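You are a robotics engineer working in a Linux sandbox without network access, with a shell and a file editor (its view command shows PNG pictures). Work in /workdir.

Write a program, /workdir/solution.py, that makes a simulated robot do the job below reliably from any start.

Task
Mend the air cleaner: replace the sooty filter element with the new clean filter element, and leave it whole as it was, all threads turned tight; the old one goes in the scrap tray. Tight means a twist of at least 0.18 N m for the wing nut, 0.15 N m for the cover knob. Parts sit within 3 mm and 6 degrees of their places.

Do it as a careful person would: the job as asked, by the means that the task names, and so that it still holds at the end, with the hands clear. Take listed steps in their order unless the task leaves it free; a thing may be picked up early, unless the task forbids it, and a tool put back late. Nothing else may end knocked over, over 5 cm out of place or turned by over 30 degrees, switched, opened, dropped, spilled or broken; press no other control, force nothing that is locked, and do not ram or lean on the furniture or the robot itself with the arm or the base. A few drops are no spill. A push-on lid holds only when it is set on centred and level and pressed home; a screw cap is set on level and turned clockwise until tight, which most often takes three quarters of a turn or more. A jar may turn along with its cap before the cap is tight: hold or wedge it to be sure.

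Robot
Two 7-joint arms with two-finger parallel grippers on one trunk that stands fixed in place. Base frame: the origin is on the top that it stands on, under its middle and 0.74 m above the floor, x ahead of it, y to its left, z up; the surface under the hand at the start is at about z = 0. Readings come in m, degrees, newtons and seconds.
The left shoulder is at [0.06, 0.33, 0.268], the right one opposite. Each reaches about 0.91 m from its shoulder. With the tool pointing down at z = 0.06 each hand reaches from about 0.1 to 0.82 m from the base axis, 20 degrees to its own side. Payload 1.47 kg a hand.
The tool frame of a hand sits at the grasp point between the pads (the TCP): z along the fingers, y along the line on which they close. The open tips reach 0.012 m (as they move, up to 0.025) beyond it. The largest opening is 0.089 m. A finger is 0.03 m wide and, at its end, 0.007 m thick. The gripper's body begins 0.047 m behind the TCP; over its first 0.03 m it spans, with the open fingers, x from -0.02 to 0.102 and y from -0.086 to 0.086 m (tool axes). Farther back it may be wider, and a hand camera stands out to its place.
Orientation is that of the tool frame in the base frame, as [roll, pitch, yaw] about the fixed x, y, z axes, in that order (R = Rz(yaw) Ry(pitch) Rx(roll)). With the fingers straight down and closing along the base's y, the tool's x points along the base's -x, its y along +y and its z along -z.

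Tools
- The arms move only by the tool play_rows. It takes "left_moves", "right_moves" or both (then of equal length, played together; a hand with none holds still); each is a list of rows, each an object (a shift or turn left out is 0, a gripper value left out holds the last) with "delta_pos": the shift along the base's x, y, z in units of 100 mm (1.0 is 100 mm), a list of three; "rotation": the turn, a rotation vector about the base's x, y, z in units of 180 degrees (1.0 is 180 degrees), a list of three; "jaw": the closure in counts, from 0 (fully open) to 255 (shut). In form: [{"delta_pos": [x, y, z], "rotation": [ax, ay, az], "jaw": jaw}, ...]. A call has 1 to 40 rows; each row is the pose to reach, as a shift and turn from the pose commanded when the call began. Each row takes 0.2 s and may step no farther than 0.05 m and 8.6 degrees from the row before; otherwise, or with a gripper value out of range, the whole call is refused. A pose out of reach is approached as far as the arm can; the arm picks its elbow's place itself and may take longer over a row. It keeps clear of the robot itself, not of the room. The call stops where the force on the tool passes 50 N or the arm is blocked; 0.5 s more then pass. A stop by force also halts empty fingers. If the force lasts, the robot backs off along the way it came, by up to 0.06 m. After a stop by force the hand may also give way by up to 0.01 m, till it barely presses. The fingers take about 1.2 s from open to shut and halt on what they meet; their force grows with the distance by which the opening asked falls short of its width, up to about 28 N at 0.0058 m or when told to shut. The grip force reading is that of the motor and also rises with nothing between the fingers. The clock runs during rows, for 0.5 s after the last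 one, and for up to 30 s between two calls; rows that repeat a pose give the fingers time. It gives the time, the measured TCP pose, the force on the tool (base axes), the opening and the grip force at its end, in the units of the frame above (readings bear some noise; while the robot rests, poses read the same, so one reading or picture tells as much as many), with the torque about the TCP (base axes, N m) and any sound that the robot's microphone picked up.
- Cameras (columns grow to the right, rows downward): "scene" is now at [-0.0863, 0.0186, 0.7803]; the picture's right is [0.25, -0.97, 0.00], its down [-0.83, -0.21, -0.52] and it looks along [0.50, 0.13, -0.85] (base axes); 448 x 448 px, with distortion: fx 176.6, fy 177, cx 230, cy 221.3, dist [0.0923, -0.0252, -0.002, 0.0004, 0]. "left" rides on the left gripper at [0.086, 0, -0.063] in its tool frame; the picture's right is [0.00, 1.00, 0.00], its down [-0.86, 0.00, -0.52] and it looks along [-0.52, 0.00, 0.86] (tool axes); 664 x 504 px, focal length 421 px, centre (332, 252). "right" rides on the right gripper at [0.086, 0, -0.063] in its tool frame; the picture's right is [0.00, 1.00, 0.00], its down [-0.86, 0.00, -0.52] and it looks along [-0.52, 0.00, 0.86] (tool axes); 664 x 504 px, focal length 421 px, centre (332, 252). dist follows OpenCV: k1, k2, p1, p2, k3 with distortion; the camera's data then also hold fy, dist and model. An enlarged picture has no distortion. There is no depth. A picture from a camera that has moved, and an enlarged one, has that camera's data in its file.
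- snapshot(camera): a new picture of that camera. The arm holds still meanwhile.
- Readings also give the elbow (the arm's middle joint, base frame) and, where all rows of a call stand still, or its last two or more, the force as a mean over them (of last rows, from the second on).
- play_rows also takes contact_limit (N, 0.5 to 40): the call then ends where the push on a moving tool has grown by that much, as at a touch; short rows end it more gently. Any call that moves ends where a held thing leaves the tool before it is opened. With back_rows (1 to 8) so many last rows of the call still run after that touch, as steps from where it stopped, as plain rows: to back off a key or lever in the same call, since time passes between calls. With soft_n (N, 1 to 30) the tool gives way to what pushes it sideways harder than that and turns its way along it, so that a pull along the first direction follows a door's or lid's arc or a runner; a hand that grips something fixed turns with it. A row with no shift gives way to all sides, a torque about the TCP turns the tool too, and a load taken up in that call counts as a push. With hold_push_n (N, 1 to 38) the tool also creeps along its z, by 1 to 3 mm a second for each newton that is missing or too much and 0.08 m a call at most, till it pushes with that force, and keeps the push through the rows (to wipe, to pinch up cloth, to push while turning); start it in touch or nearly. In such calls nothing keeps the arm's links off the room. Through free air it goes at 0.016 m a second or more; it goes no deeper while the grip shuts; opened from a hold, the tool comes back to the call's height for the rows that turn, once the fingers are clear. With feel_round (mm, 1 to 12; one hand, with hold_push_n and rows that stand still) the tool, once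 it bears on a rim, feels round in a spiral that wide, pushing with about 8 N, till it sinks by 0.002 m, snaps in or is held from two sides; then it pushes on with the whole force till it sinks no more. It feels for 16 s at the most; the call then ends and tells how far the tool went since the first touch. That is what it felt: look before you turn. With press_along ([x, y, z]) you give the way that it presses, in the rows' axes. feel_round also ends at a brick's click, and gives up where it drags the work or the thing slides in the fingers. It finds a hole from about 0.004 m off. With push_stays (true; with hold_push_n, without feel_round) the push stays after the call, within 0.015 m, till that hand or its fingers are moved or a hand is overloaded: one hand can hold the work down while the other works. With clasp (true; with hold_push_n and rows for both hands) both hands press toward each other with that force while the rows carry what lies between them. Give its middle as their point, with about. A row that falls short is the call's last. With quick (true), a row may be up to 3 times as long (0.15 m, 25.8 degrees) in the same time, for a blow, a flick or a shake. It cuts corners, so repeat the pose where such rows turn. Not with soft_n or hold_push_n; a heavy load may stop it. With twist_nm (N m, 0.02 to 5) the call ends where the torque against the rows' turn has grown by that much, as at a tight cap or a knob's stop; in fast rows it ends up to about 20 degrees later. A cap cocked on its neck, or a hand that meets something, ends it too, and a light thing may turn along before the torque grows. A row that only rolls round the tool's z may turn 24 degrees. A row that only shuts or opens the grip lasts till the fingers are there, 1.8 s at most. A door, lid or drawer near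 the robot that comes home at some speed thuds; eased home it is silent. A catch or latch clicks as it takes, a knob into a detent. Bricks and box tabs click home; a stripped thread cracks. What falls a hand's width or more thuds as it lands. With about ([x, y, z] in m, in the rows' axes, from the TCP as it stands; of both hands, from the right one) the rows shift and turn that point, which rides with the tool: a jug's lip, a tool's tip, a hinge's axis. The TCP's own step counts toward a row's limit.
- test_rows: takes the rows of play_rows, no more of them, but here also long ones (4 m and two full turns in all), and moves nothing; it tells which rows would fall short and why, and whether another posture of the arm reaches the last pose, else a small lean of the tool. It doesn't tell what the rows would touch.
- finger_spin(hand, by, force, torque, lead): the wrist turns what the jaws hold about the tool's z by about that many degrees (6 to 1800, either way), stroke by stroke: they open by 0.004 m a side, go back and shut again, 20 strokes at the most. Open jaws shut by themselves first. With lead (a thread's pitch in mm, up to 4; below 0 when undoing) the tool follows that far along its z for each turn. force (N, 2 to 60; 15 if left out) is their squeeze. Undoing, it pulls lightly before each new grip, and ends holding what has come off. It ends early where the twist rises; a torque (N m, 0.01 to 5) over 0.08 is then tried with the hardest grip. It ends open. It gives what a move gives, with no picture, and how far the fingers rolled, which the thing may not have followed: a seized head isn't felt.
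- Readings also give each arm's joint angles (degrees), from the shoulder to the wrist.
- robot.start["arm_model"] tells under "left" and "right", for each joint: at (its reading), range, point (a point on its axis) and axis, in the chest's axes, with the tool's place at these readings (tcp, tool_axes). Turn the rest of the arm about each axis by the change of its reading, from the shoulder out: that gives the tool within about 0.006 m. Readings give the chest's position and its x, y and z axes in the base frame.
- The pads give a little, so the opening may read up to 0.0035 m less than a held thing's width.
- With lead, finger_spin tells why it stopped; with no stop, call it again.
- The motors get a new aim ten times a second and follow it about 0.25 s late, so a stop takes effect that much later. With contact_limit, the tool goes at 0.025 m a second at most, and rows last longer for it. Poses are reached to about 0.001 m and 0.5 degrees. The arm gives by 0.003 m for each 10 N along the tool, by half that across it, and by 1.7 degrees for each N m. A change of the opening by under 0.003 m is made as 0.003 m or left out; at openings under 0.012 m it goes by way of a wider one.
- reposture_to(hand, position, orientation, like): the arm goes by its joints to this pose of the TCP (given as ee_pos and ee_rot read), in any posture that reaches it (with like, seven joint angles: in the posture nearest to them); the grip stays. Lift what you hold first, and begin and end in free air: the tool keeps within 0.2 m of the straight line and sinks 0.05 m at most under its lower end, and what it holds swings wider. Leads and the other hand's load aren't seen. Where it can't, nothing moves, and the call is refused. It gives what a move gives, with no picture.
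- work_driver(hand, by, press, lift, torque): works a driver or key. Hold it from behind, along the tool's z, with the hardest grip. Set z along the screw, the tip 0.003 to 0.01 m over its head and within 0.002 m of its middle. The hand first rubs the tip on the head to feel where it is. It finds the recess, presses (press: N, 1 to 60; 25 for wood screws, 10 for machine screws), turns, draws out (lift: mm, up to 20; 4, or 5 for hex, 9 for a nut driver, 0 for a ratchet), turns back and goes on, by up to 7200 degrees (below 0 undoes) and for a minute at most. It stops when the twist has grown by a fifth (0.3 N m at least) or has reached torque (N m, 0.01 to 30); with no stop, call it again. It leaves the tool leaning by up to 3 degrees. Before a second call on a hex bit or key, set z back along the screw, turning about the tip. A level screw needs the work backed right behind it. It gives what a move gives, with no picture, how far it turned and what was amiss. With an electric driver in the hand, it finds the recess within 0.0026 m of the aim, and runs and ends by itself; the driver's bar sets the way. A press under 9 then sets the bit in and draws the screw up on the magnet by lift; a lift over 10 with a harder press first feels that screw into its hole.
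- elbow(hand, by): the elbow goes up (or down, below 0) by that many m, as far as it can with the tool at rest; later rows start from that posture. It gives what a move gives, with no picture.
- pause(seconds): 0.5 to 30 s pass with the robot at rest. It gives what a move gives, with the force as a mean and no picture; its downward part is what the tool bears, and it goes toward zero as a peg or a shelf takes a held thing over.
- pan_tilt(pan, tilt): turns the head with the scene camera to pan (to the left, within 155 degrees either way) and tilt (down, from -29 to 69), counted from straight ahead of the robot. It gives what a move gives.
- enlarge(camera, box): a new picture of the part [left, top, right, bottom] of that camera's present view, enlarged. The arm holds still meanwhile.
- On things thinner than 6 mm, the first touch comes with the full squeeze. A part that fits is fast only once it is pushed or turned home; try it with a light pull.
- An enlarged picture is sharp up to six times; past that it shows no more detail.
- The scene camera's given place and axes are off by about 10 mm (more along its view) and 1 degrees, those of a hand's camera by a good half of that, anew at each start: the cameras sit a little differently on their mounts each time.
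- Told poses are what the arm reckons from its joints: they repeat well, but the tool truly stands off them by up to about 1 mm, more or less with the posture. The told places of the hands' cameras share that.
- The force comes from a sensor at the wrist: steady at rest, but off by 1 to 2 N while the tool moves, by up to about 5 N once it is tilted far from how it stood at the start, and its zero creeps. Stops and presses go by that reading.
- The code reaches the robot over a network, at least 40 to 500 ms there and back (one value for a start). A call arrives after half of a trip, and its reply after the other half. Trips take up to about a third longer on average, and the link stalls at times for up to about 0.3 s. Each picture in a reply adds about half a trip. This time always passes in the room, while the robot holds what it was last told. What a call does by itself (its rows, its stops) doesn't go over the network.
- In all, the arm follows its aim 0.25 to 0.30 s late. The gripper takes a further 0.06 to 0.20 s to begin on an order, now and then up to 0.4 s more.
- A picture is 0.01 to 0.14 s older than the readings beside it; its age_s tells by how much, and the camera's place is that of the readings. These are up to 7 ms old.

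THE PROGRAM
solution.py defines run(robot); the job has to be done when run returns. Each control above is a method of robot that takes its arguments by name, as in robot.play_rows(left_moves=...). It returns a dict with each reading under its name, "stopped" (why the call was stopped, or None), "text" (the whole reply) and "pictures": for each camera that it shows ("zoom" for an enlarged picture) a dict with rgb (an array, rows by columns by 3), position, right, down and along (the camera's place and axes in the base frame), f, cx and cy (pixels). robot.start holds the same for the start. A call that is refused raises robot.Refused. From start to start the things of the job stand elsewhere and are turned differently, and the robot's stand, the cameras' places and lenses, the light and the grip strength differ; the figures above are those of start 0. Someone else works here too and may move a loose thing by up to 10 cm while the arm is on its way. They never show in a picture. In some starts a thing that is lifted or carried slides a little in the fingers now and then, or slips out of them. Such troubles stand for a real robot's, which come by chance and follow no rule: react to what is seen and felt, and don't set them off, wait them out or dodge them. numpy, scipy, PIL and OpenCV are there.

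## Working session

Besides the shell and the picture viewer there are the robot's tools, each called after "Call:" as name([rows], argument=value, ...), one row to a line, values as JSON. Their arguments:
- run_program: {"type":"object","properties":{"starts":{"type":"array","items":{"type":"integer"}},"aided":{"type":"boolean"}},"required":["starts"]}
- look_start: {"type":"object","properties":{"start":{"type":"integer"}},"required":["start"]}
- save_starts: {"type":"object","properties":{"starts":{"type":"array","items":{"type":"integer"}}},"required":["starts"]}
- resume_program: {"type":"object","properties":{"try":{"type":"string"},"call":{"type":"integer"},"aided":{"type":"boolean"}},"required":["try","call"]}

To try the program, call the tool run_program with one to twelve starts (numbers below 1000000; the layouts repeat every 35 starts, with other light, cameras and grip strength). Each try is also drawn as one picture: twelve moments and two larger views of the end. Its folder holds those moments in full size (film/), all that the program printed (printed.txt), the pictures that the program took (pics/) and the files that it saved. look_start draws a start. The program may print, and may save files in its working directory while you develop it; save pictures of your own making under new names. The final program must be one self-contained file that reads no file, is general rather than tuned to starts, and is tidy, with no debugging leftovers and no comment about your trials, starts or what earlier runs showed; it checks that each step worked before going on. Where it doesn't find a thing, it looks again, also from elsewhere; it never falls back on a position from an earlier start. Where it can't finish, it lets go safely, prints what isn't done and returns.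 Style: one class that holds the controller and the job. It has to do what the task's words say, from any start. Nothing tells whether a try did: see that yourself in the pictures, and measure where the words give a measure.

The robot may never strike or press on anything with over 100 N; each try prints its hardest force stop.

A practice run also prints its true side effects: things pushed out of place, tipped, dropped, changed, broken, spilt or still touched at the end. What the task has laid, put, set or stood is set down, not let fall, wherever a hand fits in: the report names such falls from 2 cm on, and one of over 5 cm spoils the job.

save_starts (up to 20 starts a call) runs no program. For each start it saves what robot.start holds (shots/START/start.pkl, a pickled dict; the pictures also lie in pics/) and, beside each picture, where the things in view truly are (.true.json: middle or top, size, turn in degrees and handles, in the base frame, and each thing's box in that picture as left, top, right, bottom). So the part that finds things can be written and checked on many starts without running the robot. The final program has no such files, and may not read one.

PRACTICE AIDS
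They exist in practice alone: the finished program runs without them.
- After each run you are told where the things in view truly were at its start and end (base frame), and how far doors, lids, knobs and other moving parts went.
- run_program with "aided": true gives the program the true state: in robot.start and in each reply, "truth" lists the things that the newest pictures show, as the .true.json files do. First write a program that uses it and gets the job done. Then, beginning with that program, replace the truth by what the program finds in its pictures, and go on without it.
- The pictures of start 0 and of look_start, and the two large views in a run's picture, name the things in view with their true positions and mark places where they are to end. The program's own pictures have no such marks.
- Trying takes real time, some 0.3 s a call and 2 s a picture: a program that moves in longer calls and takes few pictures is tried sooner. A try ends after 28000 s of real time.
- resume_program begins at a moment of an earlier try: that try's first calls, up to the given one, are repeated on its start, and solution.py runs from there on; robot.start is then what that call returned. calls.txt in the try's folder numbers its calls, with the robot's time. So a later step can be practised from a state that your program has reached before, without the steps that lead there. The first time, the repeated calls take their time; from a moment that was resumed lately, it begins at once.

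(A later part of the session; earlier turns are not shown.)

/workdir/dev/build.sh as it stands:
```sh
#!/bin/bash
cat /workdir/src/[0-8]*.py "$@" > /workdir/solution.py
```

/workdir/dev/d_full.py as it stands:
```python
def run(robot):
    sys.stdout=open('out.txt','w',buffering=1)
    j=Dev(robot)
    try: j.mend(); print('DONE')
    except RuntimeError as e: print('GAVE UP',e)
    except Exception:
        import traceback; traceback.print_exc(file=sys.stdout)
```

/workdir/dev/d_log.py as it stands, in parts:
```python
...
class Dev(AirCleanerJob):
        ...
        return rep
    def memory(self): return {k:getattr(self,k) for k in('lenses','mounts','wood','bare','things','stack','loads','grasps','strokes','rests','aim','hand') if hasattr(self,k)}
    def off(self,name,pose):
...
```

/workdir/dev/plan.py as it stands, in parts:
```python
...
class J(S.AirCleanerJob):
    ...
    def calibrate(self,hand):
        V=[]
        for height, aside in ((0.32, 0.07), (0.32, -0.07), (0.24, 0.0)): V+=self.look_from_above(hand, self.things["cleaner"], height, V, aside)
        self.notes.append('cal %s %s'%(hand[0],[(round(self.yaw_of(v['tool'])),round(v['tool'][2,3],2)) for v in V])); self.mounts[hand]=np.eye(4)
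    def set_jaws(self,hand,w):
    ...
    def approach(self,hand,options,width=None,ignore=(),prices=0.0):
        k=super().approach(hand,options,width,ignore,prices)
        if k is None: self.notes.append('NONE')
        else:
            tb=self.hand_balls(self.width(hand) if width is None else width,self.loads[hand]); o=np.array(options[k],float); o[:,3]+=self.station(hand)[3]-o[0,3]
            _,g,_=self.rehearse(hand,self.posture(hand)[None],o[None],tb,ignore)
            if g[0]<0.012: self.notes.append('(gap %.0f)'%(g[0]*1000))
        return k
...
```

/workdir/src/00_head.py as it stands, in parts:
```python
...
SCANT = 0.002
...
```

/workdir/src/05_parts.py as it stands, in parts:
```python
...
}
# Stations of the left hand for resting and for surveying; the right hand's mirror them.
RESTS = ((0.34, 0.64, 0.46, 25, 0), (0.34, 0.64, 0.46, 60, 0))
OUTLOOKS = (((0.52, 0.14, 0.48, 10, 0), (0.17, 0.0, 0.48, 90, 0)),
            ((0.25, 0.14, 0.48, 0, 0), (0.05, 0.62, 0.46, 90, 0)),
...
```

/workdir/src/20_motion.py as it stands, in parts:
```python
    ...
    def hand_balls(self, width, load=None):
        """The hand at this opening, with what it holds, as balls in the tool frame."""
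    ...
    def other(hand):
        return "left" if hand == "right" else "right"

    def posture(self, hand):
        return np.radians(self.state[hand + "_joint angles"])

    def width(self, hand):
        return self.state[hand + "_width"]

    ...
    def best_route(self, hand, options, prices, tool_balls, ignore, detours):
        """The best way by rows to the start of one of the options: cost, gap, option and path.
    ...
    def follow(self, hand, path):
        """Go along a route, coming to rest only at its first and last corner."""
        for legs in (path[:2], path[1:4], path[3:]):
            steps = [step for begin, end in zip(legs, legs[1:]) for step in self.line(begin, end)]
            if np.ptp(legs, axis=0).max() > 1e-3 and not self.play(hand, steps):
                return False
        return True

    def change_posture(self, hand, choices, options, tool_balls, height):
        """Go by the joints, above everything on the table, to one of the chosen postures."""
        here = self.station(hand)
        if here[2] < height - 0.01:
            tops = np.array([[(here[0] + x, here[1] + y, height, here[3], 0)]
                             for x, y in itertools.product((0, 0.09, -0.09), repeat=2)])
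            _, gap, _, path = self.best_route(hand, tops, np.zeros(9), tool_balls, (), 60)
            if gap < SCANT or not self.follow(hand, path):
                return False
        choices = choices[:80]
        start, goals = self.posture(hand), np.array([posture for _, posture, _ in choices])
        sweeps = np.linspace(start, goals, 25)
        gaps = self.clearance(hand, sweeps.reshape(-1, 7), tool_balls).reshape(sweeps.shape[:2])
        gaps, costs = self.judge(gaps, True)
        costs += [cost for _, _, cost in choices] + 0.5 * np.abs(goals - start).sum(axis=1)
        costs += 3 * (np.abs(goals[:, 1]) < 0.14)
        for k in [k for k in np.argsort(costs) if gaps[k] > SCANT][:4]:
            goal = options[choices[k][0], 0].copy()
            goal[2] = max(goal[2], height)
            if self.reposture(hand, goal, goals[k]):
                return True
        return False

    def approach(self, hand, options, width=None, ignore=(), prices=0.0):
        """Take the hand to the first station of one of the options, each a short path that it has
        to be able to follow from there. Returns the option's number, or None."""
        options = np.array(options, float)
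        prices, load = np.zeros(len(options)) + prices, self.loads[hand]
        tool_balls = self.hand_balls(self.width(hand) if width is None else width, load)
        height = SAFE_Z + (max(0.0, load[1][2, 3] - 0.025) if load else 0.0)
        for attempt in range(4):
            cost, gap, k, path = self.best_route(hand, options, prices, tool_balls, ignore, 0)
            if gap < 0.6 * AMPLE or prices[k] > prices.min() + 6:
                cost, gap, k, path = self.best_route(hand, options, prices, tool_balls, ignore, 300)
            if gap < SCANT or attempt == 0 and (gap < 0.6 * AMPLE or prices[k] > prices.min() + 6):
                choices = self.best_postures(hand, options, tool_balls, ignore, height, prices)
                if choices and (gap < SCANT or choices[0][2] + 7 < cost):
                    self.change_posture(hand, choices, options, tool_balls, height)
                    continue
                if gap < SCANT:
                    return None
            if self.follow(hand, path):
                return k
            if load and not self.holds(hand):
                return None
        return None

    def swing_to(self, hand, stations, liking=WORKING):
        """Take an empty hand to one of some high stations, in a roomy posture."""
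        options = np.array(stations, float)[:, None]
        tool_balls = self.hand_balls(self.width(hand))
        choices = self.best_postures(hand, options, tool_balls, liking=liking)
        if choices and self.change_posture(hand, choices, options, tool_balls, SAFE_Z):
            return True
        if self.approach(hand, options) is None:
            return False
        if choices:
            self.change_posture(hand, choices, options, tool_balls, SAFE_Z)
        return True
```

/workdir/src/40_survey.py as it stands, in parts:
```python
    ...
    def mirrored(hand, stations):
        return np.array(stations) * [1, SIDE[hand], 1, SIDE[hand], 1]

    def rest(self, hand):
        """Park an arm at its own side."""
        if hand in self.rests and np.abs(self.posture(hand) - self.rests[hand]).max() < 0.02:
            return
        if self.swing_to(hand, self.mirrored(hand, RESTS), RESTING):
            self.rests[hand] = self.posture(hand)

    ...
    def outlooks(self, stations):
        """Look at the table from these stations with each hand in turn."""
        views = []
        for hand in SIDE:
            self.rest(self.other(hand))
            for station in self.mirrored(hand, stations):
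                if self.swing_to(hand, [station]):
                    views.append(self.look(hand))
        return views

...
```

```bash
cd /workdir; python3 - <<'EOF'
def sub(f,a,b):
    s=open(f).read(); assert a in s,(f,a); open(f,'w').write(s.replace(a,b))
f='src/20_motion.py'
sub(f,'''            _, gap, _, path = self.best_route(hand, tops, np.zeros(9), tool_balls, (), 60)
            if gap < SCANT or not self.follow(hand, path):
                return False
''','''            if not self.go_by_rows(hand, tops, tool_balls):
                return False
''')
sub(f,'''    def change_posture(self''','''    def go_by_rows(self, hand, options, tool_balls):
        _, gap, _, path = self.best_route(hand, options, np.zeros(len(options)), tool_balls, (), 100)
        return gap > SCANT and self.follow(hand, path)

    def change_posture(self''')
sub(f,'''                    self.change_posture(hand, choices, options, tool_balls, height)
                    continue
''','''                    if not self.change_posture(hand, choices, options, tool_balls, height):
                        self.swing_to(hand, self.mirrored(hand, STANDBY))
                    continue
''')
sub(f,'''        """Take an empty hand to one of some high stations, in a roomy posture."""
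        options = np.array(stations, float)[:, None]
        tool_balls = self.hand_balls(self.width(hand))
''','''        """Take a hand to one of some high stations, in a roomy posture."""
        options = np.array(stations, float)[:, None]
        tool_balls = self.hand_balls(self.width(hand), self.loads[hand])
''')
sub(f,'''        if self.approach(hand, options) is None:
            return False
''','''        if not self.go_by_rows(hand, options, tool_balls):
            return False
''')
sub('src/05_parts.py','# Stations of the left hand for resting and for surveying;','# Stations of the left hand for resting, standing by and surveying;')
sub('src/05_parts.py','OUTLOOKS = ','STANDBY = ((0.38, 0.4, 0.46, 10, 0), (0.45, 0.25, 0.46, -10, 0), (0.3, 0.55, 0.46, 40, 0))\nOUTLOOKS = ')
sub('src/40_survey.py','''        if hand in self.rests and np.abs(self.posture(hand) - self.rests[hand]).max() < 0.02:
            return
        if self.swing_to(''','''        if not self.resting(hand) and self.swing_to(''')
sub('src/40_survey.py','''    def rest(self, hand):''','''    def resting(self, hand):
        return hand in self.rests and np.abs(self.posture(hand) - self.rests[hand]).max() < 0.02

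    def rest(self, hand):''')
sub('src/40_survey.py','''        self.rest(self.other(hand))
        if hand not in self.mounts:''','''        self.rest(self.other(hand))
        if self.resting(hand):
            self.swing_to(hand, self.mirrored(hand, STANDBY))
        if hand not in self.mounts:''')
sub('dev/plan.py',"round(v['tool'][2,3],2))","float(round(v['tool'][2,3],2)))")
EOF
dev/build.sh; cd dev; (OMP_NUM_THREADS=1 python3 plan.py $(seq 0 2 34) > /tmp/p1.txt 2>&1 &) ; OMP_NUM_THREADS=1 timeout 570 python3 plan.py $(seq 1 2 33) > /tmp/p2.txt 2>&1; sleep 5; cat /tmp/p1.txt /tmp/p2.txt | sort -n | sed 's/cal . \[[^]]*\]//g'
```

```text
0 cpu 14 t 370 rep 5  r:kno r:cov r:nut r:pla r:sle r:old r:new r:sle r:pla r:nut r:cov r:kno
1 cpu 31 t 413 rep 5  (gap 9) l:kno l:cov l:nut l:pla l:sle l:old l:new/22 l:new l:sle l:pla l:nut l:cov l:kno
2 cpu 22 t 408 rep 11  r:kno r:cov r:nut r:pla r:sle  l:old (gap 5) r:new r:sle r:pla r:nut r:cov r:kno
3 cpu 22 t 390 rep 6  r:kno r:cov r:nut r:pla r:sle r:old r:new r:sle r:pla r:nut r:cov r:kno
4 cpu 30 t 419 rep 12  l:kno l:cov l:nut l:pla l:sle  r:old (gap 7) l:new l:sle l:pla l:nut l:cov l:kno
5 cpu 16 t 436 rep 9  l:kno l:cov l:nut l:pla l:sle l:old  r:new l:new l:sle l:pla l:nut l:cov l:kno
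6 cpu 36 t 420 rep 11  l:kno l:cov l:nut l:pla l:sle l:old l:new l:sle l:pla l:nut l:cov l:kno
7 cpu 10 t 376 rep 2  r:kno r:cov r:nut r:pla r:sle r:old r:new r:sle r:pla r:nut r:cov r:kno
8 cpu 39 t 414 rep 12  l:kno l:cov l:nut l:pla l:sle l:old l:new l:sle l:pla l:nut l:cov l:kno
9 cpu 40 t 424 rep 10  l:kno l:cov l:nut l:pla l:sle l:old l:new l:sle l:pla l:nut l:cov l:kno
10 cpu 30 t 406 rep 5  r:kno r:cov r:nut r:pla r:sle r:old r:new r:sle r:pla r:nut r:cov r:kno
11 cpu 39 t 265 rep 6  r:kno r:cov r:nut r:pla r:sle  l:old NONE NONE NONE l:old NONE NONE NONE l:old NONE NONE NONE GAVE UP the old element could not be moved to its place
12 cpu 19 t 395 rep 7  r:kno r:cov r:nut r:pla r:sle r:old r:new/45 r:new r:sle r:pla r:nut r:cov r:kno
13 cpu 42 t 405 rep 12  (gap 10) l:kno l:cov l:nut l:pla l:sle l:old l:new l:sle l:pla l:nut l:cov l:kno
14 cpu 49 t 399 rep 8  l:kno (gap 9) l:cov l:nut l:pla l:sle l:old l:new (gap 6) l:sle (gap 6) l:pla (gap 11) l:nut l:cov NONE NONE NONE l:cov NONE NONE NONE l:cov NONE NONE NONE GAVE UP the cover could not be moved to its place
15 cpu 38 t 429 rep 12  r:kno r:cov r:nut r:pla (gap 7) r:sle (gap 9) r:old r:new/22 r:new r:sle (gap 7) r:pla r:nut r:cov r:kno (gap 10)
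16 cpu 16 t 400 rep 4  l:kno l:cov l:nut l:pla l:sle l:old (gap 11) l:new/-45 l:new l:sle l:pla l:nut l:cov l:kno
17 cpu 43 t 412 rep 13  l:kno l:cov l:nut l:pla l:sle l:old l:new l:sle l:pla l:nut (gap 9) l:cov l:kno
18 cpu 25 t 420 rep 8  r:kno r:cov r:nut r:pla r:sle r:old r:new/22 r:new (gap 8) r:sle r:pla r:nut r:cov r:kno
19 cpu 13 t 391 rep 4  r:kno r:cov r:nut r:pla r:sle r:old r:new r:sle r:pla r:nut r:cov r:kno
20 cpu 34 t 409 rep 12  l:kno l:cov l:nut l:pla l:sle l:old l:new l:sle l:pla l:nut l:cov l:kno
21 cpu 34 t 397 rep 12  r:kno r:cov r:nut r:pla r:sle r:old (gap 6) r:new r:sle r:pla r:nut r:cov r:kno
22 cpu 10 t 378 rep 4  r:kno r:cov r:nut r:pla r:sle r:old r:new r:sle r:pla r:nut r:cov r:kno
23 cpu 30 t 407 rep 7  r:kno r:cov r:nut r:pla (gap 11) r:sle r:old r:new/22 r:new (gap 10) r:sle (gap 11) r:pla r:nut r:cov r:kno
24 cpu 13 t 366 rep 5  r:kno r:cov r:nut r:pla r:sle r:old r:new r:sle r:pla r:nut r:cov r:kno
25 cpu 48 t 477 rep 20  r:kno r:cov r:nut r:pla r:sle r:old  l:new r:new r:sle r:pla r:nut r:cov r:kno
26 cpu 16 t 384 rep 2  l:kno l:cov l:nut l:pla l:sle l:old (gap 10) l:new/22 l:new l:sle l:pla l:nut l:cov l:kno
27 cpu 11 t 369 rep 4  l:kno l:cov l:nut l:pla l:sle l:old l:new l:sle l:pla l:nut l:cov l:kno
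28 cpu 17 t 381 rep 5  r:kno r:cov r:nut r:pla r:sle r:old r:new r:sle r:pla r:nut r:cov r:kno
29 cpu 47 t 417 rep 16  l:kno l:cov l:nut l:pla l:sle l:old l:new l:sle l:pla l:nut l:cov l:kno
30 cpu 31 t 401 rep 10  l:kno l:cov l:nut l:pla l:sle l:old l:new l:sle l:pla l:nut l:cov l:kno
31 cpu 13 t 385 rep 6  r:kno r:cov r:nut r:pla r:sle r:old r:new r:sle r:pla r:nut r:cov r:kno
32 cpu 25 t 418 rep 7  r:kno r:cov r:nut r:pla r:sle r:old r:new/22 r:new (gap 7) r:sle r:pla r:nut r:cov r:kno
33 cpu 8 t 374 rep 4  r:kno r:cov r:nut r:pla r:sle r:old r:new r:sle r:pla r:nut r:cov r:kno
34 cpu 27 t 202 rep 4  l:kno l:cov l:nut l:pla l:sle l:old NONE !!l:new NONE !!l:new NONE !!l:new NONE !!l:new NONE !!l:new NONE !!l:new NONE !!l:new NONE !!l:new NONE !!l:new NONE !!l:new NONE !!l:new NONE !!l:new GAVE UP the new element could not be moved to its place
```

```bash
cd /workdir; sed -i "s/'grasps','strokes','rests'/'grasps','rests'/" dev/d_log.py; dev/build.sh dev/d_log.py dev/d_full.py; python3 -c "import solution"
```

```text
(no output)
```

Call:
run_program(starts=[57,35], aided=true)

```text
start 57: the program ran to its end; ended at 1133 s after 656 calls; force stops 0; side effects: none; picture: runs/025_start57/film.png
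truly, at the start (base frame, m): clean filter element middle [0.483, 0.021, 0.024], turned 57.0 degrees; filter cover middle [0.4, 0.18, 0.123], turned 90.0 degrees; cover knob middle [0.4, 0.18, 0.176], turned 90.0 degrees; scrap tray top [0.3, -0.217, 0.004], turned 88.0 degrees; air cleaner leaflet middle [0.228, 0.148, 0.133], turned 93.0 degrees; scrap tray middle [0.3, -0.217, 0.013], turned 88.0 degrees
truly, at the end (base frame, m): clean filter element middle [0.4, 0.18, 0.102], turned 90.0 degrees; filter cover middle [0.399, 0.181, 0.122], turned 90.0 degrees; cover knob middle [0.4, 0.18, 0.176], turned -146.0 degrees; sooty filter element middle [0.3, -0.218, 0.028], turned -67.0 degrees; scrap tray top [0.3, -0.217, 0.004], turned 88.0 degrees

start 35: the program ran to its end; ended at 576 s after 335 calls; force stops 0; side effects: none; picture: runs/025_start35/film.png
truly, at the start (base frame, m): clean filter element middle [0.007, 0.193, 0.024], turned 116.0 degrees; filter cover middle [0.15, -0.03, 0.123], turned -90.0 degrees; cover knob middle [0.15, -0.03, 0.176], turned -90.0 degrees; air cleaner leaflet middle [0.434, -0.025, 0.133], turned -94.0 degrees; scrap tray middle [0.175, 0.197, 0.013], turned -99.0 degrees
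truly, at the end (base frame, m): clean filter element middle [0.007, 0.193, 0.024], turned 116.0 degrees; foam sleeve middle [0.26, -0.521, 0.021], turned -45.0 degrees; filter cover middle [0.331, -0.35, 0.045], turned -136.0 degrees; cover knob middle [0.26, -0.16, 0.009], turned 119.0 degrees; sooty filter element middle [0.174, 0.189, 0.028], turned -99.0 degrees; scrap tray top [0.175, 0.197, 0.004], turned -99.0 degrees; scrap tray middle [0.175, 0.197, 0.013], turned -99.0 degrees; air cleaner leaflet middle [0.434, -0.025, 0.133], turned -94.0 degrees
```

```bash
cd /workdir; grep -n "sleeve" runs/025_start57/out.txt | cut -c1-200 | tail -5; awk -F'[][ ]' '$2>=330 && $2<=460' runs/025_start57/out.txt | cut -c1-230 | sed 's/ q \[[^]]*\]//' | head -150
```

```text
363:[332 596] measure sleeve shift [15.7  7.2  0.2 -7.8  0.   0. ] merit 0.11 err [ 17.8 -49.7   0.2  -9.6]  0.4s
368:[336 601] search sleeve 1 [ 0.1206 -0.1083  0.      0.    ] 0.65 err [ 3.6 -1.3  0.  -2. ]  0.1s
376:[343 614] measure sleeve shift [-4.   1.9 -0.2  2.1  0.   0. ] merit 0.95 err [-0.4  0.5 -0.2  0.1]  0.4s
387:[353 638] measure sleeve shift [ 0.2 -0.4 -3.3 -0.4  0.6 -0. ] merit 0.89 err [-1.3  0.3  0.5 -0.3] tilt 1 1.3s
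398:[362 653] measure sleeve shift [ 0.9 -0.4  0.3  0.4  0.   0. ] merit 0.95 err [-1.   0.2  0.3  0.4]  0.2s
[330 595]    play r 1  [ 0.1503 -0.1493  0.1288  0.3   ] w 0.0751 0.1 F [ 0.4  0.2 -0.1] Tz -0.01 
[332 596]    look 33 right [ 0.1503 -0.1493  0.1288  0.3    -0.1   ]
[332 596] measure sleeve shift [15.7  7.2  0.2 -7.8  0.   0. ] merit 0.11 err [ 17.8 -49.7   0.2  -9.6]  0.4s
[333 598]    play r 4  [ 0.1497 -0.1495  0.2608  0.3   ] w 0.0751 0.1 F [0.3 0.2 0.2] Tz 0.0 
[334 600]    play r 4  [  0.1761  -0.164    0.2603 -30.3   ] w 0.0751 0.1 F [ 0.2  0.  -0.1] Tz 0.0 
[334 600] approach right 48 -> 44 4.2s
[336 601]    look 34 right [  0.176   -0.164    0.2602 -30.1      0.2   ]
[336 601] search sleeve 1 [ 0.1206 -0.1083  0.      0.    ] 0.65 err [ 3.6 -1.3  0.  -2. ]  0.1s
[337 605]    play r 3  [  0.1763  -0.1652   0.3705 -30.1   ] w 0.0751 0.1 F [0.2 0.2 0.6] Tz 0.0 
[338 606]    play r 2  [  0.1763  -0.1642   0.3703 -30.1   ] w 0.0751 0.0 F [0.4 0.2 0.4] Tz -0.01 
[339 610]    repo r 0  [  0.1207  -0.1087   0.3703 179.9   ] w 0.0751 0.0 F [ 0.4 -0.3  0. ] Tz 0.0 
[340 612]    play r 7  [  0.1199  -0.1083   0.1293 179.9   ] w 0.0751 0.1 F [ 0.4 -0.1  0.3] Tz 0.02 
[340 612] approach right 2 -> 1 12.7s
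[341 613]    play r 1  [  0.1202  -0.1087   0.1291 179.9   ] w 0.0751 0.0 F [0.5 0.  0.2] Tz 0.0 
[343 614]    look 35 right [  0.1202  -0.1086   0.1292 179.9      0.2   ]
[343 614] measure sleeve shift [-4.   1.9 -0.2  2.1  0.   0. ] merit 0.95 err [-0.4  0.5 -0.2  0.1]  0.4s
[344 616]    play r 1  [   0.1167   -0.1066    0.1283 -178.1   ] w 0.0751 0.0 F [0.4 0.  0. ] Tz -0.02 
[345 617]    play r 1  [   0.1166   -0.1061    0.0945 -177.6   ] w 0.0751 0.1 F [0.3 0.  0.4] Tz 0.0 
[346 619]    play r 9 {'contact_limit': 6} [   0.1168   -0.106     0.0488 -177.6   ] w 0.0751 0.1 F [0.3 0.  0. ] Tz 0.0 
[347 622]    play r 1  [   0.1169   -0.106     0.049  -177.6   ] w 0.0517 2.1 F [ 0.4 -0.2  0.1] Tz 0.0 
[348 624]    play r 8  [   0.1167   -0.1066    0.1293 -177.6   ] w 0.052 2.1 F [ 0.2  0.  -0.3] Tz 0.0 
[349 627]    play r 8  [   0.1483   -0.2127    0.4048 -126.1   ] w 0.0517 1.2 F [0.4 0.  0. ] Tz 0.0 
[350 635]    play r 35  [  0.4541   0.1334   0.3794 -40.2   ] w 0.052 1.7 F [ 0.   0.1 -0.2] Tz 0.0 
[351 637]    play r 7  [  0.4006   0.1796   0.2605 -90.    ] w 0.0517 1.1 F [ 0.3  0.  -0.4] Tz 0.01 
[351 637] approach right 2 -> 0 21.2s
[353 638]    look 36 right [  0.4      0.1803   0.2608 -89.9     -0.1   ]
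[353 638] measure sleeve shift [ 0.2 -0.4 -3.3 -0.4  0.6 -0. ] merit 0.89 err [-1.3  0.3  0.5 -0.3] tilt 1 1.3s
[353 638] measure cleaner shift [-0.   0.2 -0.4 -0.1  0.   0. ] merit 0.86 err [-81.9 370.4  -0.   45.1]  0.1s
[354 640]    play r 1  [  0.4      0.1803   0.2606 -89.4   ] w 0.0517 2.0 F [0.3 0.3 0. ] Tz -0.01 
[355 641]    play r 1  [  0.4001   0.181    0.2351 -89.4   ] w 0.0517 1.7 F [ 0.   0.2 -0.1] Tz -0.01 
[356 647]    play r 24 {'contact_limit': 4} [  0.3997   0.1808   0.14   -89.5   ] w 0.0561 15.3 F [0.2 0.  0. ] Tz -0.01 
[357 648]    play r 6 {'contact_limit': 3} [  0.4002   0.181    0.1351 -89.5   ] w 0.0561 14.8 F [0.5 0.2 0.7] Tz 0.0 stopped in row 5 (right hand): the force on the tool changed by as much as was a
[358 650]    play r 1  [  0.4002   0.181    0.1351 -89.5   ] w 0.0751 0.1 F [0.5 0.4 0.2] Tz 0.0 
[359 651]    play r 2  [  0.3998   0.1808   0.1599 -89.5   ] w 0.0751 0.1 F [ 0.1  0.4 -0.2] Tz -0.01 
[360 652]    play r 2  [  0.3999   0.1809   0.2325 -89.5   ] w 0.0751 0.1 F [-0.1  0.5 -0.1] Tz 0.0 
[362 653]    look 37 right [  0.3997   0.1811   0.2322 -89.4     -0.3   ]
[362 653] measure cleaner shift [ 0.  -0.1 -0.6 -0.   0.   0. ] merit 0.88 err [-81.8 370.5  -0.   45. ]  0.1s
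[362 653] measure sleeve shift [ 0.9 -0.4  0.3  0.4  0.   0. ] merit 0.95 err [-1.   0.2  0.3  0.4]  0.2s
[363 657]    play r 14  [   0.5108   -0.3298    0.2324 -134.7   ] w 0.0751 0.0 F [0.5 0.4 0.2] Tz 0.0 
[364 658]    play r 4  [   0.5108   -0.33      0.1104 -134.7   ] w 0.0751 0.1 F [0.1 0.1 0.2] Tz 0.0 
[364 658] approach right 8 -> 5 4.5s
[365 660]    play r 1  [   0.5107   -0.3301    0.1103 -134.7   ] w 0.0405 0.1 F [0.1 0.1 0.1] Tz -0.01 
[367 661]    look 38 right [   0.5107   -0.3301    0.1103 -134.7       0.2   ]
[367 661] measure plate shift [ 0.1  0.1 -0.4 -0.   0.   0. ] merit 0.93 err [-0.5  0.5 -0.4  0.5]  0.7s
[368 662]    play r 1  [   0.5107   -0.3301    0.1103 -134.7   ] w 0.0405 0.2 F [0.1 0.  0.2] Tz 0.0 
[369 663]    play r 1  [   0.5107   -0.3297    0.0755 -134.6   ] w 0.0405 0.2 F [0.1 0.4 0.1] Tz 0.0 
[370 666]    play r 9 {'contact_limit': 6} [   0.5102   -0.3293    0.031  -134.6   ] w 0.0405 0.0 F [ 0.2 -0.2  0.2] Tz -0.01 
[371 667]    play r 1  [   0.5101   -0.3293    0.031  -134.6   ] w 0.0241 24.8 F [ 0.3 -0.4  0.3] Tz -0.01 
[372 669]    play r 8  [   0.5098   -0.3291    0.1102 -134.6   ] w 0.0241 25.6 F [ 0.1  0.  -0.4] Tz -0.01 
[373 671]    play r 4  [   0.5107   -0.3297    0.2423 -134.7   ] w 0.0241 25.5 F [ 0.2 -0.3 -0.2] Tz -0.02 
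[374 674]    play r 14  [  0.3999   0.1797   0.2423 -45.    ] w 0.0241 25.1 F [ 0.4 -0.6 -0.3] Tz -0.01 
[374 674] approach right 2 -> 0 7.0s
[376 675]    look 39 right [  0.3987   0.1804   0.2423 -45.       0.2   ]
[376 675] measure plate shift [ 0.2 -0.2 -1.2 -0.3  0.6  0. ] merit 0.86 err [-0.5 -0.6 -0.4 -0.3]  1.5s
[376 675] measure cleaner shift [-0.2  0.4 -0.1  0.   0.   0. ] merit 0.89 err [-82.2 370.3  -0.   45.1]  0.1s
[377 678]    play r 1  [  0.3991   0.1808   0.2429 -44.5   ] w 0.0241 24.3 F [-0.1  0.1 -0.3] Tz 0.0 
[378 679]    play r 1  [  0.4      0.1805   0.2161 -44.5   ] w 0.0241 24.7 F [ 0.2 -0.1 -0.1] Tz -0.01 
[379 682]    play r 13 {'contact_limit': 4} [  0.3993   0.181    0.1639 -44.5   ] w 0.0241 24.9 F [ 0.  -0.1 -0.1] Tz 0.0 
[380 684]    play r 6 {'contact_limit': 3} [  0.4      0.1811   0.1569 -44.5   ] w 0.0241 24.7 F [-0.2 -0.3  0.9] Tz 0.01 stopped in row 6 (right hand): the force on the tool changed by as much as w
[381 685]    play r 1  [  0.4      0.1811   0.1569 -44.5   ] w 0.0401 0.1 F [ 0.  -0.1  0.3] Tz 0.0 
[382 686]    play r 2  [  0.3987   0.1806   0.182  -44.5   ] w 0.0401 0.0 F [ 0.1 -0.1 -0.2] Tz -0.01 
[383 687]    play r 2  [  0.3997   0.1811   0.2321 -44.4   ] w 0.0401 0.1 F [ 0.4 -0.2  0.1] Tz 0.01 
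[385 688]    look 40 right [  0.3995   0.1812   0.2322 -44.4     -0.    ]
[385 688] measure cleaner shift [ 0.1 -0.4 -0.2  0.   0.   0. ] merit 0.90 err [-81.8 370.4  -0.   45.1]  0.2s
[385 688] measure plate shift [ 0.4 -0.7  0.1  0.5 -0.4  0.8] merit 0.85 err [-0.  -0.2  0.1 -0.4]  0.3s
[386 692]    play r 12  [ 0.5796 -0.25    0.2318 -1.3   ] w 0.0401 0.1 F [ 0.3  0.4 -0.1] Tz 0.0 
[387 694]    play r 4  [ 0.579  -0.2497  0.1076 -1.3   ] w 0.0401 0.2 F [0.5 0.  0.1] Tz 0.01 
[387 694] approach right 2 -> 0 4.1s
[388 695]    play r 1  [ 0.579  -0.2498  0.1073 -1.3   ] w 0.05 0.0 F [0.3 0.  0.3] Tz 0.01 
[390 696]    look 41 right [ 0.5789 -0.2498  0.1073 -1.3    -0.2   ]
[390 696] measure nut shift [-0.1 -0.5  0.  -0.1  0.   0. ] merit 0.77 err [-0.5  0.5  0.   0.8]  0.9s
[391 698]    play r 1  [ 0.5794 -0.2487  0.1084 -1.2   ] w 0.05 0.1 F [ 0.3 -0.2  0.1] Tz 0.01 
[392 699]    play r 1  [ 0.5798 -0.2496  0.0729 -1.3   ] w 0.05 0.0 F [ 0.5 -0.2 -0.2] Tz 0.0 
[393 701]    play r 9 {'contact_limit': 6} [ 0.5797 -0.2489  0.0275 -1.3   ] w 0.05 0.1 F [0.  0.  0.2] Tz 0.01 
[394 703]    play r 1  [ 0.5799 -0.2488  0.0277 -1.3   ] w 0.016 24.9 F [ 0.  -0.1  0.1] Tz 0.01 
[395 705]    play r 8  [ 0.5801 -0.2491  0.1081 -1.3   ] w 0.016 24.4 F [ 0.2 -0.1 -0.1] Tz 0.01 
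[396 707]    play r 4  [ 0.5793 -0.2495  0.241  -1.3   ] w 0.016 24.5 F [0.4 0.  0.3] Tz 0.02 
[397 710]    play r 12  [ 0.4007  0.18    0.24   89.9   ] w 0.016 25.1 F [ 0.4 -0.2  0.2] Tz 0.0 
[397 710] approach right 24 -> 0 6.8s
[399 711]    look 42 right [ 0.3993  0.1805  0.2406 89.9     0.1   ]
[399 711] measure nut shift [ 0.3 -0.  -0.1 -1.6  0.6  0. ] merit 0.67 err [-0.7  0.6 -0.5 -1.7]  2.2s
[399 711] measure cleaner shift [-0.2  0.4 -0.8  0.   0.   0. ] merit 0.90 err [-82.3 370.3  -0.   45.1]  0.1s
[400 714]    play r 1  [ 0.3991  0.1804  0.2393 90.4   ] w 0.016 24.8 F [ 0.3 -0.1 -0.3] Tz 0.02 
[401 715]    play r 1  [ 0.3993  0.1804  0.2159 90.3   ] w 0.016 24.9 F [0.5 0.3 0.1] Tz 0.0 
[402 718]    play r 10 {'contact_limit': 4} [ 0.3992  0.1802  0.177  90.3   ] w 0.016 24.5 F [ 0.2  0.2 -0.1] Tz 0.0 
[403 719]    play r 6 {'contact_limit': 3} [ 0.3995  0.1802  0.1716 90.3   ] w 0.016 24.6 F [ 0.2 -0.1  0.3] Tz 0.0 stopped in row 5 (right hand): the force on the tool changed by as much as was ask
[410 732]    play r 25  [  0.3995   0.1802   0.1714 -90.    ] w 0.0156 25.5 F [3.3 0.  0.1] Tz 0.02 
[411 732]    play r 1  [  0.3995   0.1802   0.1714 -90.    ] w 0.0156 24.5 F [ 5.   1.6 -4.6] Tz 0.02 
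[412 733]    play r 1  [  0.3995   0.1802   0.1714 -90.    ] w 0.0156 25.1 F [3.2 0.  0.2] Tz 0.01 
[413 738]    play r 11  [ 0.3996  0.1802  0.1685 90.5   ] w 0.0163 25.5 F [ 2.8  0.6 -0.1] Tz 0.0 
[414 740]    play r 8 {'twist_nm': 0.12} [  0.3996   0.1799   0.1681 -90.1   ] w 0.0163 24.9 F [ 3.5 -0.9  1.6] Tz 0.02 
[415 745]    play r 11  [ 0.3996  0.1802  0.168  90.4   ] w 0.0163 24.8 F [2.6 0.8 0.1] Tz 0.01 
[416 747]    play r 8 {'twist_nm': 0.12} [  0.3992   0.1798   0.1678 -90.1   ] w 0.0163 25.2 F [3.4 0.2 0.2] Tz 0.02 
[417 751]    play r 11  [ 0.3992  0.1801  0.1681 90.3   ] w 0.0163 25.4 F [3.5 1.9 0.3] Tz -0.02 
[418 754]    play r 8 {'twist_nm': 0.12} [  0.3992   0.1797   0.1678 -90.2   ] w 0.0163 24.5 F [ 3.3 -0.9  0.1] Tz 0.02 
[419 759]    play r 11  [ 0.3993  0.1801  0.1679 90.3   ] w 0.0163 24.9 F [2.8 0.6 0.2] Tz 0.0 
[420 761]    play r 8 {'twist_nm': 0.12} [  0.3992   0.1797   0.1676 -89.7   ] w 0.0163 24.7 F [ 2.6 -1.   0.2] Tz 0.01 
[421 766]    play r 11  [ 0.3992  0.1802  0.1677 90.2   ] w 0.0163 24.7 F [2.9 0.7 0.1] Tz 0.0 
[422 768]    play r 8 {'twist_nm': 0.12} [  0.3992   0.1797   0.1674 -89.9   ] w 0.0163 25.1 F [ 3.3 -0.8  0.1] Tz 0.02 
[423 772]    play r 11  [ 0.3992  0.18    0.1681 90.2   ] w 0.016 25.1 F [2.6 0.7 0. ] Tz -0.01 
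[424 775]    play r 8 {'twist_nm': 0.12} [  0.3992   0.1799   0.1677 -90.1   ] w 0.016 25.3 F [ 4.4 -0.3  0.1] Tz 0.02 
[425 779]    play r 11  [ 0.3992  0.18    0.1681 90.5   ] w 0.016 25.1 F [3.  1.  0.3] Tz 0.0 
[426 782]    play r 8 {'twist_nm': 0.12} [  0.3992   0.1799   0.1678 -90.    ] w 0.016 25.2 F [ 4.1 -0.4  0.2] Tz 0.01 
[427 787]    play r 11  [ 0.3993  0.1801  0.1683 90.1   ] w 0.016 25.0 F [2.6 0.7 0.4] Tz -0.02 
[428 789]    play r 8 {'twist_nm': 0.12} [  0.3993   0.1797   0.168  -90.1   ] w 0.016 24.6 F [ 3.8 -0.4  0.3] Tz 0.02 
[429 794]    play r 11  [ 0.3993  0.18    0.1683 90.3   ] w 0.016 25.1 F [2.7 0.7 0.2] Tz 0.0 
[430 796]    play r 8 {'twist_nm': 0.12} [  0.3992   0.1799   0.1679 -90.    ] w 0.016 25.2 F [ 4.1 -0.4  0. ] Tz 0.02 
[431 801]    play r 11  [ 0.3994  0.1805  0.1686 90.4   ] w 0.0156 24.8 F [2.9 0.7 0.2] Tz -0.01 
[432 803]    play r 8 {'twist_nm': 0.12} [  0.3994   0.1794   0.1681 -90.2   ] w 0.0156 25.3 F [ 2.7 -0.7  2.1] Tz -0.02 
[433 808]    play r 11  [ 0.3994  0.1803  0.1682 90.4   ] w 0.0156 25.1 F [2.9 0.9 0.1] Tz -0.02 
[434 811]    play r 8 {'twist_nm': 0.12} [  0.3995   0.1798   0.1679 -89.7   ] w 0.0156 24.0 F [3.2 0.  0.2] Tz 0.04 
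[435 816]    play r 11  [ 0.3995  0.1803  0.1683 90.4   ] w 0.0156 24.6 F [2.7 0.7 0.1] Tz -0.01 
[436 817]    play r 8 {'twist_nm': 0.12} [ 0.3995  0.18    0.1691 56.3   ] w 0.0143 24.2 F [1.3 0.  0.9] Tz -0.09 stopped in row 3 (right hand): the torque grew by the amount asked; the commanded po
[437 818]    play r 1  [ 0.3995  0.18    0.1691 51.7   ] w 0.0143 25.2 F [ 0.5 -0.2  0.1] Tz 0.15 
[440 821]    play r 1  [ 0.3995  0.18    0.1691 46.9   ] w 0.0143 24.4 F [-0.4 -1.3  0.7] Tz 0.19 
[443 824]    play r 1  [ 0.3995  0.18    0.1691 41.9   ] w 0.0143 25.0 F [ 0.9 -0.2  0.2] Tz 0.2 
[446 827]    play r 1  [ 0.3995  0.18    0.1691 36.8   ] w 0.0143 24.7 F [ 1.1  1.1 -0.3] Tz 0.25 
[449 830]    play r 1  [ 0.3995  0.18    0.1691 31.9   ] w 0.0143 24.9 F [0.7 0.1 0.1] Tz 0.31 
[452 833]    play r 1  [ 0.3995  0.18    0.1691 27.1   ] w 0.0143 24.7 F [-0.6 -1.5  1.4] Tz 0.36 
[455 836]    play r 1  [ 0.3995  0.18    0.1691 22.    ] w 0.015 24.9 F [ 0.8  0.  -0.6] Tz 0.32 
[458 839]    play r 1  [ 0.3995  0.18    0.1691 17.2   ] w 0.015 24.8 F [1.3 0.9 0.2] Tz 0.44 
```

```bash
cd /workdir; tail -40 runs/025_start35/out.txt | cut -c1-330
```

```text
[305 549]    play r 12  [ 0.115   0.1865  0.1991 29.2   ] w 0.0582 0.2 F [-0.4  0.6 -0.5] Tz 0.02 q [ 79  11   6 108  -1  61  56] right hand out of reach, approached as far as the arm can: row 1 (row 1: the arm would meet the other arm; short by 0.008 m and 7.0 degrees)
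[306 550]    play r 12  [ 0.115   0.1865  0.1991 29.2   ] w 0.0582 0.0 F [-0.4  0.6 -0.5] Tz 0.02 q [ 79  11   6 108  -1  61  56] right hand out of reach, approached as far as the arm can: row 1 (row 1: the arm would meet the other arm; short by 0.008 m and 7.0 degrees)
[307 551]    play r 12  [ 0.115   0.1865  0.1991 29.2   ] w 0.0582 0.1 F [-0.5  0.5 -0.4] Tz 0.02 q [ 79  11   6 108  -1  61  56] right hand out of reach, approached as far as the arm can: row 1 (row 1: the arm would meet the other arm; short by 0.008 m and 7.0 degrees)
[307 551] approach right 2 -> None 5.2s
[308 552]    play r 12  [ 0.115   0.1865  0.1991 29.2   ] w 0.0582 0.1 F [-0.4  0.4 -0.5] Tz 0.02 q [ 79  11   6 108  -1  61  56] right hand out of reach, approached as far as the arm can: row 1 (row 1: the arm would meet the other arm; short by 0.008 m and 7.0 degrees)
[309 553]    play r 12  [ 0.115   0.1865  0.1991 29.2   ] w 0.0582 0.0 F [-0.4  0.5 -0.5] Tz 0.02 q [ 79  11   6 108  -1  61  56] right hand out of reach, approached as far as the arm can: row 1 (row 1: the arm would meet the other arm; short by 0.008 m and 7.0 degrees)
[310 554]    play r 12  [ 0.115   0.1865  0.1991 29.2   ] w 0.0582 0.0 F [-0.3  0.5 -0.5] Tz 0.02 q [ 79  11   6 108  -1  61  56] right hand out of reach, approached as far as the arm can: row 1 (row 1: the arm would meet the other arm; short by 0.008 m and 7.0 degrees)
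[311 555]    play r 12  [ 0.115   0.1865  0.1991 29.2   ] w 0.0582 0.0 F [-0.4  0.5 -0.5] Tz 0.02 q [ 79  11   6 108  -1  61  56] right hand out of reach, approached as far as the arm can: row 1 (row 1: the arm would meet the other arm; short by 0.008 m and 7.0 degrees)
[311 555] approach right 2 -> None 5.6s
[312 556]    play r 12  [ 0.115   0.1865  0.1991 29.2   ] w 0.0582 0.0 F [-0.4  0.4 -0.5] Tz 0.02 q [ 79  11   6 108  -1  61  56] right hand out of reach, approached as far as the arm can: row 1 (row 1: the arm would meet the other arm; short by 0.008 m and 7.0 degrees)
[313 556]    play r 12  [ 0.115   0.1865  0.1991 29.2   ] w 0.0582 0.0 F [-0.5  0.5 -0.5] Tz 0.02 q [ 79  11   6 108  -1  61  56] right hand out of reach, approached as far as the arm can: row 1 (row 1: the arm would meet the other arm; short by 0.008 m and 7.0 degrees)
[314 557]    play r 12  [ 0.115   0.1865  0.1991 29.2   ] w 0.0582 0.2 F [-0.3  0.5 -0.5] Tz 0.02 q [ 79  11   6 108  -1  61  56] right hand out of reach, approached as far as the arm can: row 1 (row 1: the arm would meet the other arm; short by 0.008 m and 7.0 degrees)
[315 558]    play r 12  [ 0.115   0.1865  0.1991 29.2   ] w 0.0582 0.1 F [-0.2  0.5 -0.4] Tz 0.02 q [ 79  11   6 108  -1  61  56] right hand out of reach, approached as far as the arm can: row 1 (row 1: the arm would meet the other arm; short by 0.008 m and 7.0 degrees)
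[315 558] approach right 2 -> None 4.5s
[316 559]    play r 12  [ 0.115   0.1865  0.1991 29.2   ] w 0.0582 0.0 F [-0.2  0.6 -0.5] Tz 0.02 q [ 79  11   6 108  -1  61  56] right hand out of reach, approached as far as the arm can: row 1 (row 1: the arm would meet the other arm; short by 0.008 m and 7.0 degrees)
[317 560]    play r 12  [ 0.115   0.1865  0.1991 29.2   ] w 0.0582 0.1 F [-0.3  0.5 -0.5] Tz 0.02 q [ 79  11   6 108  -1  61  56] right hand out of reach, approached as far as the arm can: row 1 (row 1: the arm would meet the other arm; short by 0.008 m and 7.0 degrees)
[318 561]    play r 12  [ 0.115   0.1865  0.1991 29.2   ] w 0.0582 0.1 F [-0.3  0.5 -0.4] Tz 0.02 q [ 79  11   6 108  -1  61  56] right hand out of reach, approached as far as the arm can: row 1 (row 1: the arm would meet the other arm; short by 0.008 m and 7.0 degrees)
[319 562]    play r 12  [ 0.115   0.1865  0.1991 29.2   ] w 0.0582 0.0 F [-0.3  0.5 -0.5] Tz 0.02 q [ 79  11   6 108  -1  61  56] right hand out of reach, approached as far as the arm can: row 1 (row 1: the arm would meet the other arm; short by 0.008 m and 7.0 degrees)
[319 562] approach right 2 -> None 5.2s
[320 563]    play r 12  [ 0.115   0.1865  0.1991 29.2   ] w 0.0582 0.1 F [-0.4  0.5 -0.5] Tz 0.02 q [ 79  11   6 108  -1  61  56] right hand out of reach, approached as far as the arm can: row 1 (row 1: the arm would meet the other arm; short by 0.008 m and 7.0 degrees)
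[321 564]    play r 12  [ 0.115   0.1865  0.1991 29.2   ] w 0.0582 0.1 F [-0.3  0.6 -0.5] Tz 0.02 q [ 79  11   6 108  -1  61  56] right hand out of reach, approached as far as the arm can: row 1 (row 1: the arm would meet the other arm; short by 0.008 m and 7.0 degrees)
[322 565]    play r 12  [ 0.115   0.1865  0.1991 29.2   ] w 0.0582 0.0 F [-0.2  0.5 -0.5] Tz 0.02 q [ 79  11   6 108  -1  61  56] right hand out of reach, approached as far as the arm can: row 1 (row 1: the arm would meet the other arm; short by 0.008 m and 7.0 degrees)
[323 566]    play r 12  [ 0.115   0.1865  0.1991 29.2   ] w 0.0582 0.1 F [-0.3  0.5 -0.5] Tz 0.02 q [ 79  11   6 108  -1  61  56] right hand out of reach, approached as far as the arm can: row 1 (row 1: the arm would meet the other arm; short by 0.008 m and 7.0 degrees)
[323 566] approach right 2 -> None 5.1s
[324 566]    play r 12  [ 0.115   0.1865  0.1991 29.2   ] w 0.0582 0.1 F [-0.4  0.4 -0.5] Tz 0.02 q [ 79  11   6 108  -1  61  56] right hand out of reach, approached as far as the arm can: row 1 (row 1: the arm would meet the other arm; short by 0.008 m and 7.0 degrees)
[325 567]    play r 12  [ 0.115   0.1865  0.1991 29.2   ] w 0.0582 0.0 F [-0.2  0.6 -0.6] Tz 0.02 q [ 79  11   6 108  -1  61  56] right hand out of reach, approached as far as the arm can: row 1 (row 1: the arm would meet the other arm; short by 0.008 m and 7.0 degrees)
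[326 568]    play r 12  [ 0.115   0.1865  0.1991 29.2   ] w 0.0582 0.0 F [-0.3  0.4 -0.4] Tz 0.02 q [ 79  11   6 108  -1  61  56] right hand out of reach, approached as far as the arm can: row 1 (row 1: the arm would meet the other arm; short by 0.008 m and 7.0 degrees)
[327 569]    play r 12  [ 0.115   0.1865  0.1991 29.2   ] w 0.0582 0.1 F [-0.2  0.6 -0.5] Tz 0.02 q [ 79  11   6 108  -1  61  56] right hand out of reach, approached as far as the arm can: row 1 (row 1: the arm would meet the other arm; short by 0.008 m and 7.0 degrees)
[327 569] approach right 2 -> None 5.0s
[328 570]    play r 12  [ 0.115   0.1865  0.1991 29.2   ] w 0.0582 0.2 F [-0.2  0.6 -0.4] Tz 0.02 q [ 79  11   6 108  -1  61  56] right hand out of reach, approached as far as the arm can: row 1 (row 1: the arm would meet the other arm; short by 0.008 m and 7.0 degrees)
[329 571]    play r 12  [ 0.115   0.1865  0.1991 29.2   ] w 0.0582 0.0 F [-0.2  0.4 -0.5] Tz 0.02 q [ 79  11   6 108  -1  61  56] right hand out of reach, approached as far as the arm can: row 1 (row 1: the arm would meet the other arm; short by 0.008 m and 7.0 degrees)
[330 572]    play r 12  [ 0.115   0.1865  0.1991 29.2   ] w 0.0582 0.1 F [-0.2  0.5 -0.5] Tz 0.02 q [ 79  11   6 108  -1  61  56] right hand out of reach, approached as far as the arm can: row 1 (row 1: the arm would meet the other arm; short by 0.008 m and 7.0 degrees)
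[331 573]    play r 12  [ 0.115   0.1865  0.1991 29.2   ] w 0.0582 0.2 F [-0.2  0.5 -0.4] Tz 0.02 q [ 79  11   6 108  -1  61  56] right hand out of reach, approached as far as the arm can: row 1 (row 1: the arm would meet the other arm; short by 0.008 m and 7.0 degrees)
[331 573] approach right 2 -> None 4.8s
[332 574]    play r 12  [ 0.115   0.1865  0.1991 29.2   ] w 0.0582 0.1 F [-0.2  0.5 -0.4] Tz 0.02 q [ 79  11   6 108  -1  61  56] right hand out of reach, approached as far as the arm can: row 1 (row 1: the arm would meet the other arm; short by 0.008 m and 7.0 degrees)
[333 575]    play r 12  [ 0.115   0.1865  0.1991 29.2   ] w 0.0582 0.1 F [-0.2  0.4 -0.5] Tz 0.02 q [ 79  11   6 108  -1  61  56] right hand out of reach, approached as far as the arm can: row 1 (row 1: the arm would meet the other arm; short by 0.008 m and 7.0 degrees)
[334 576]    play r 12  [ 0.115   0.1865  0.1991 29.2   ] w 0.0582 0.0 F [-0.2  0.5 -0.5] Tz 0.02 q [ 79  11   6 108  -1  61  56] right hand out of reach, approached as far as the arm can: row 1 (row 1: the arm would meet the other arm; short by 0.008 m and 7.0 degrees)
[335 576]    play r 12  [ 0.115   0.1865  0.1991 29.2   ] w 0.0582 0.0 F [-0.2  0.5 -0.6] Tz 0.02 q [ 79  11   6 108  -1  61  56] right hand out of reach, approached as far as the arm can: row 1 (row 1: the arm would meet the other arm; short by 0.008 m and 7.0 degrees)
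[335 576] approach right 2 -> None 4.9s
GAVE UP the new element could not be moved to its place
```

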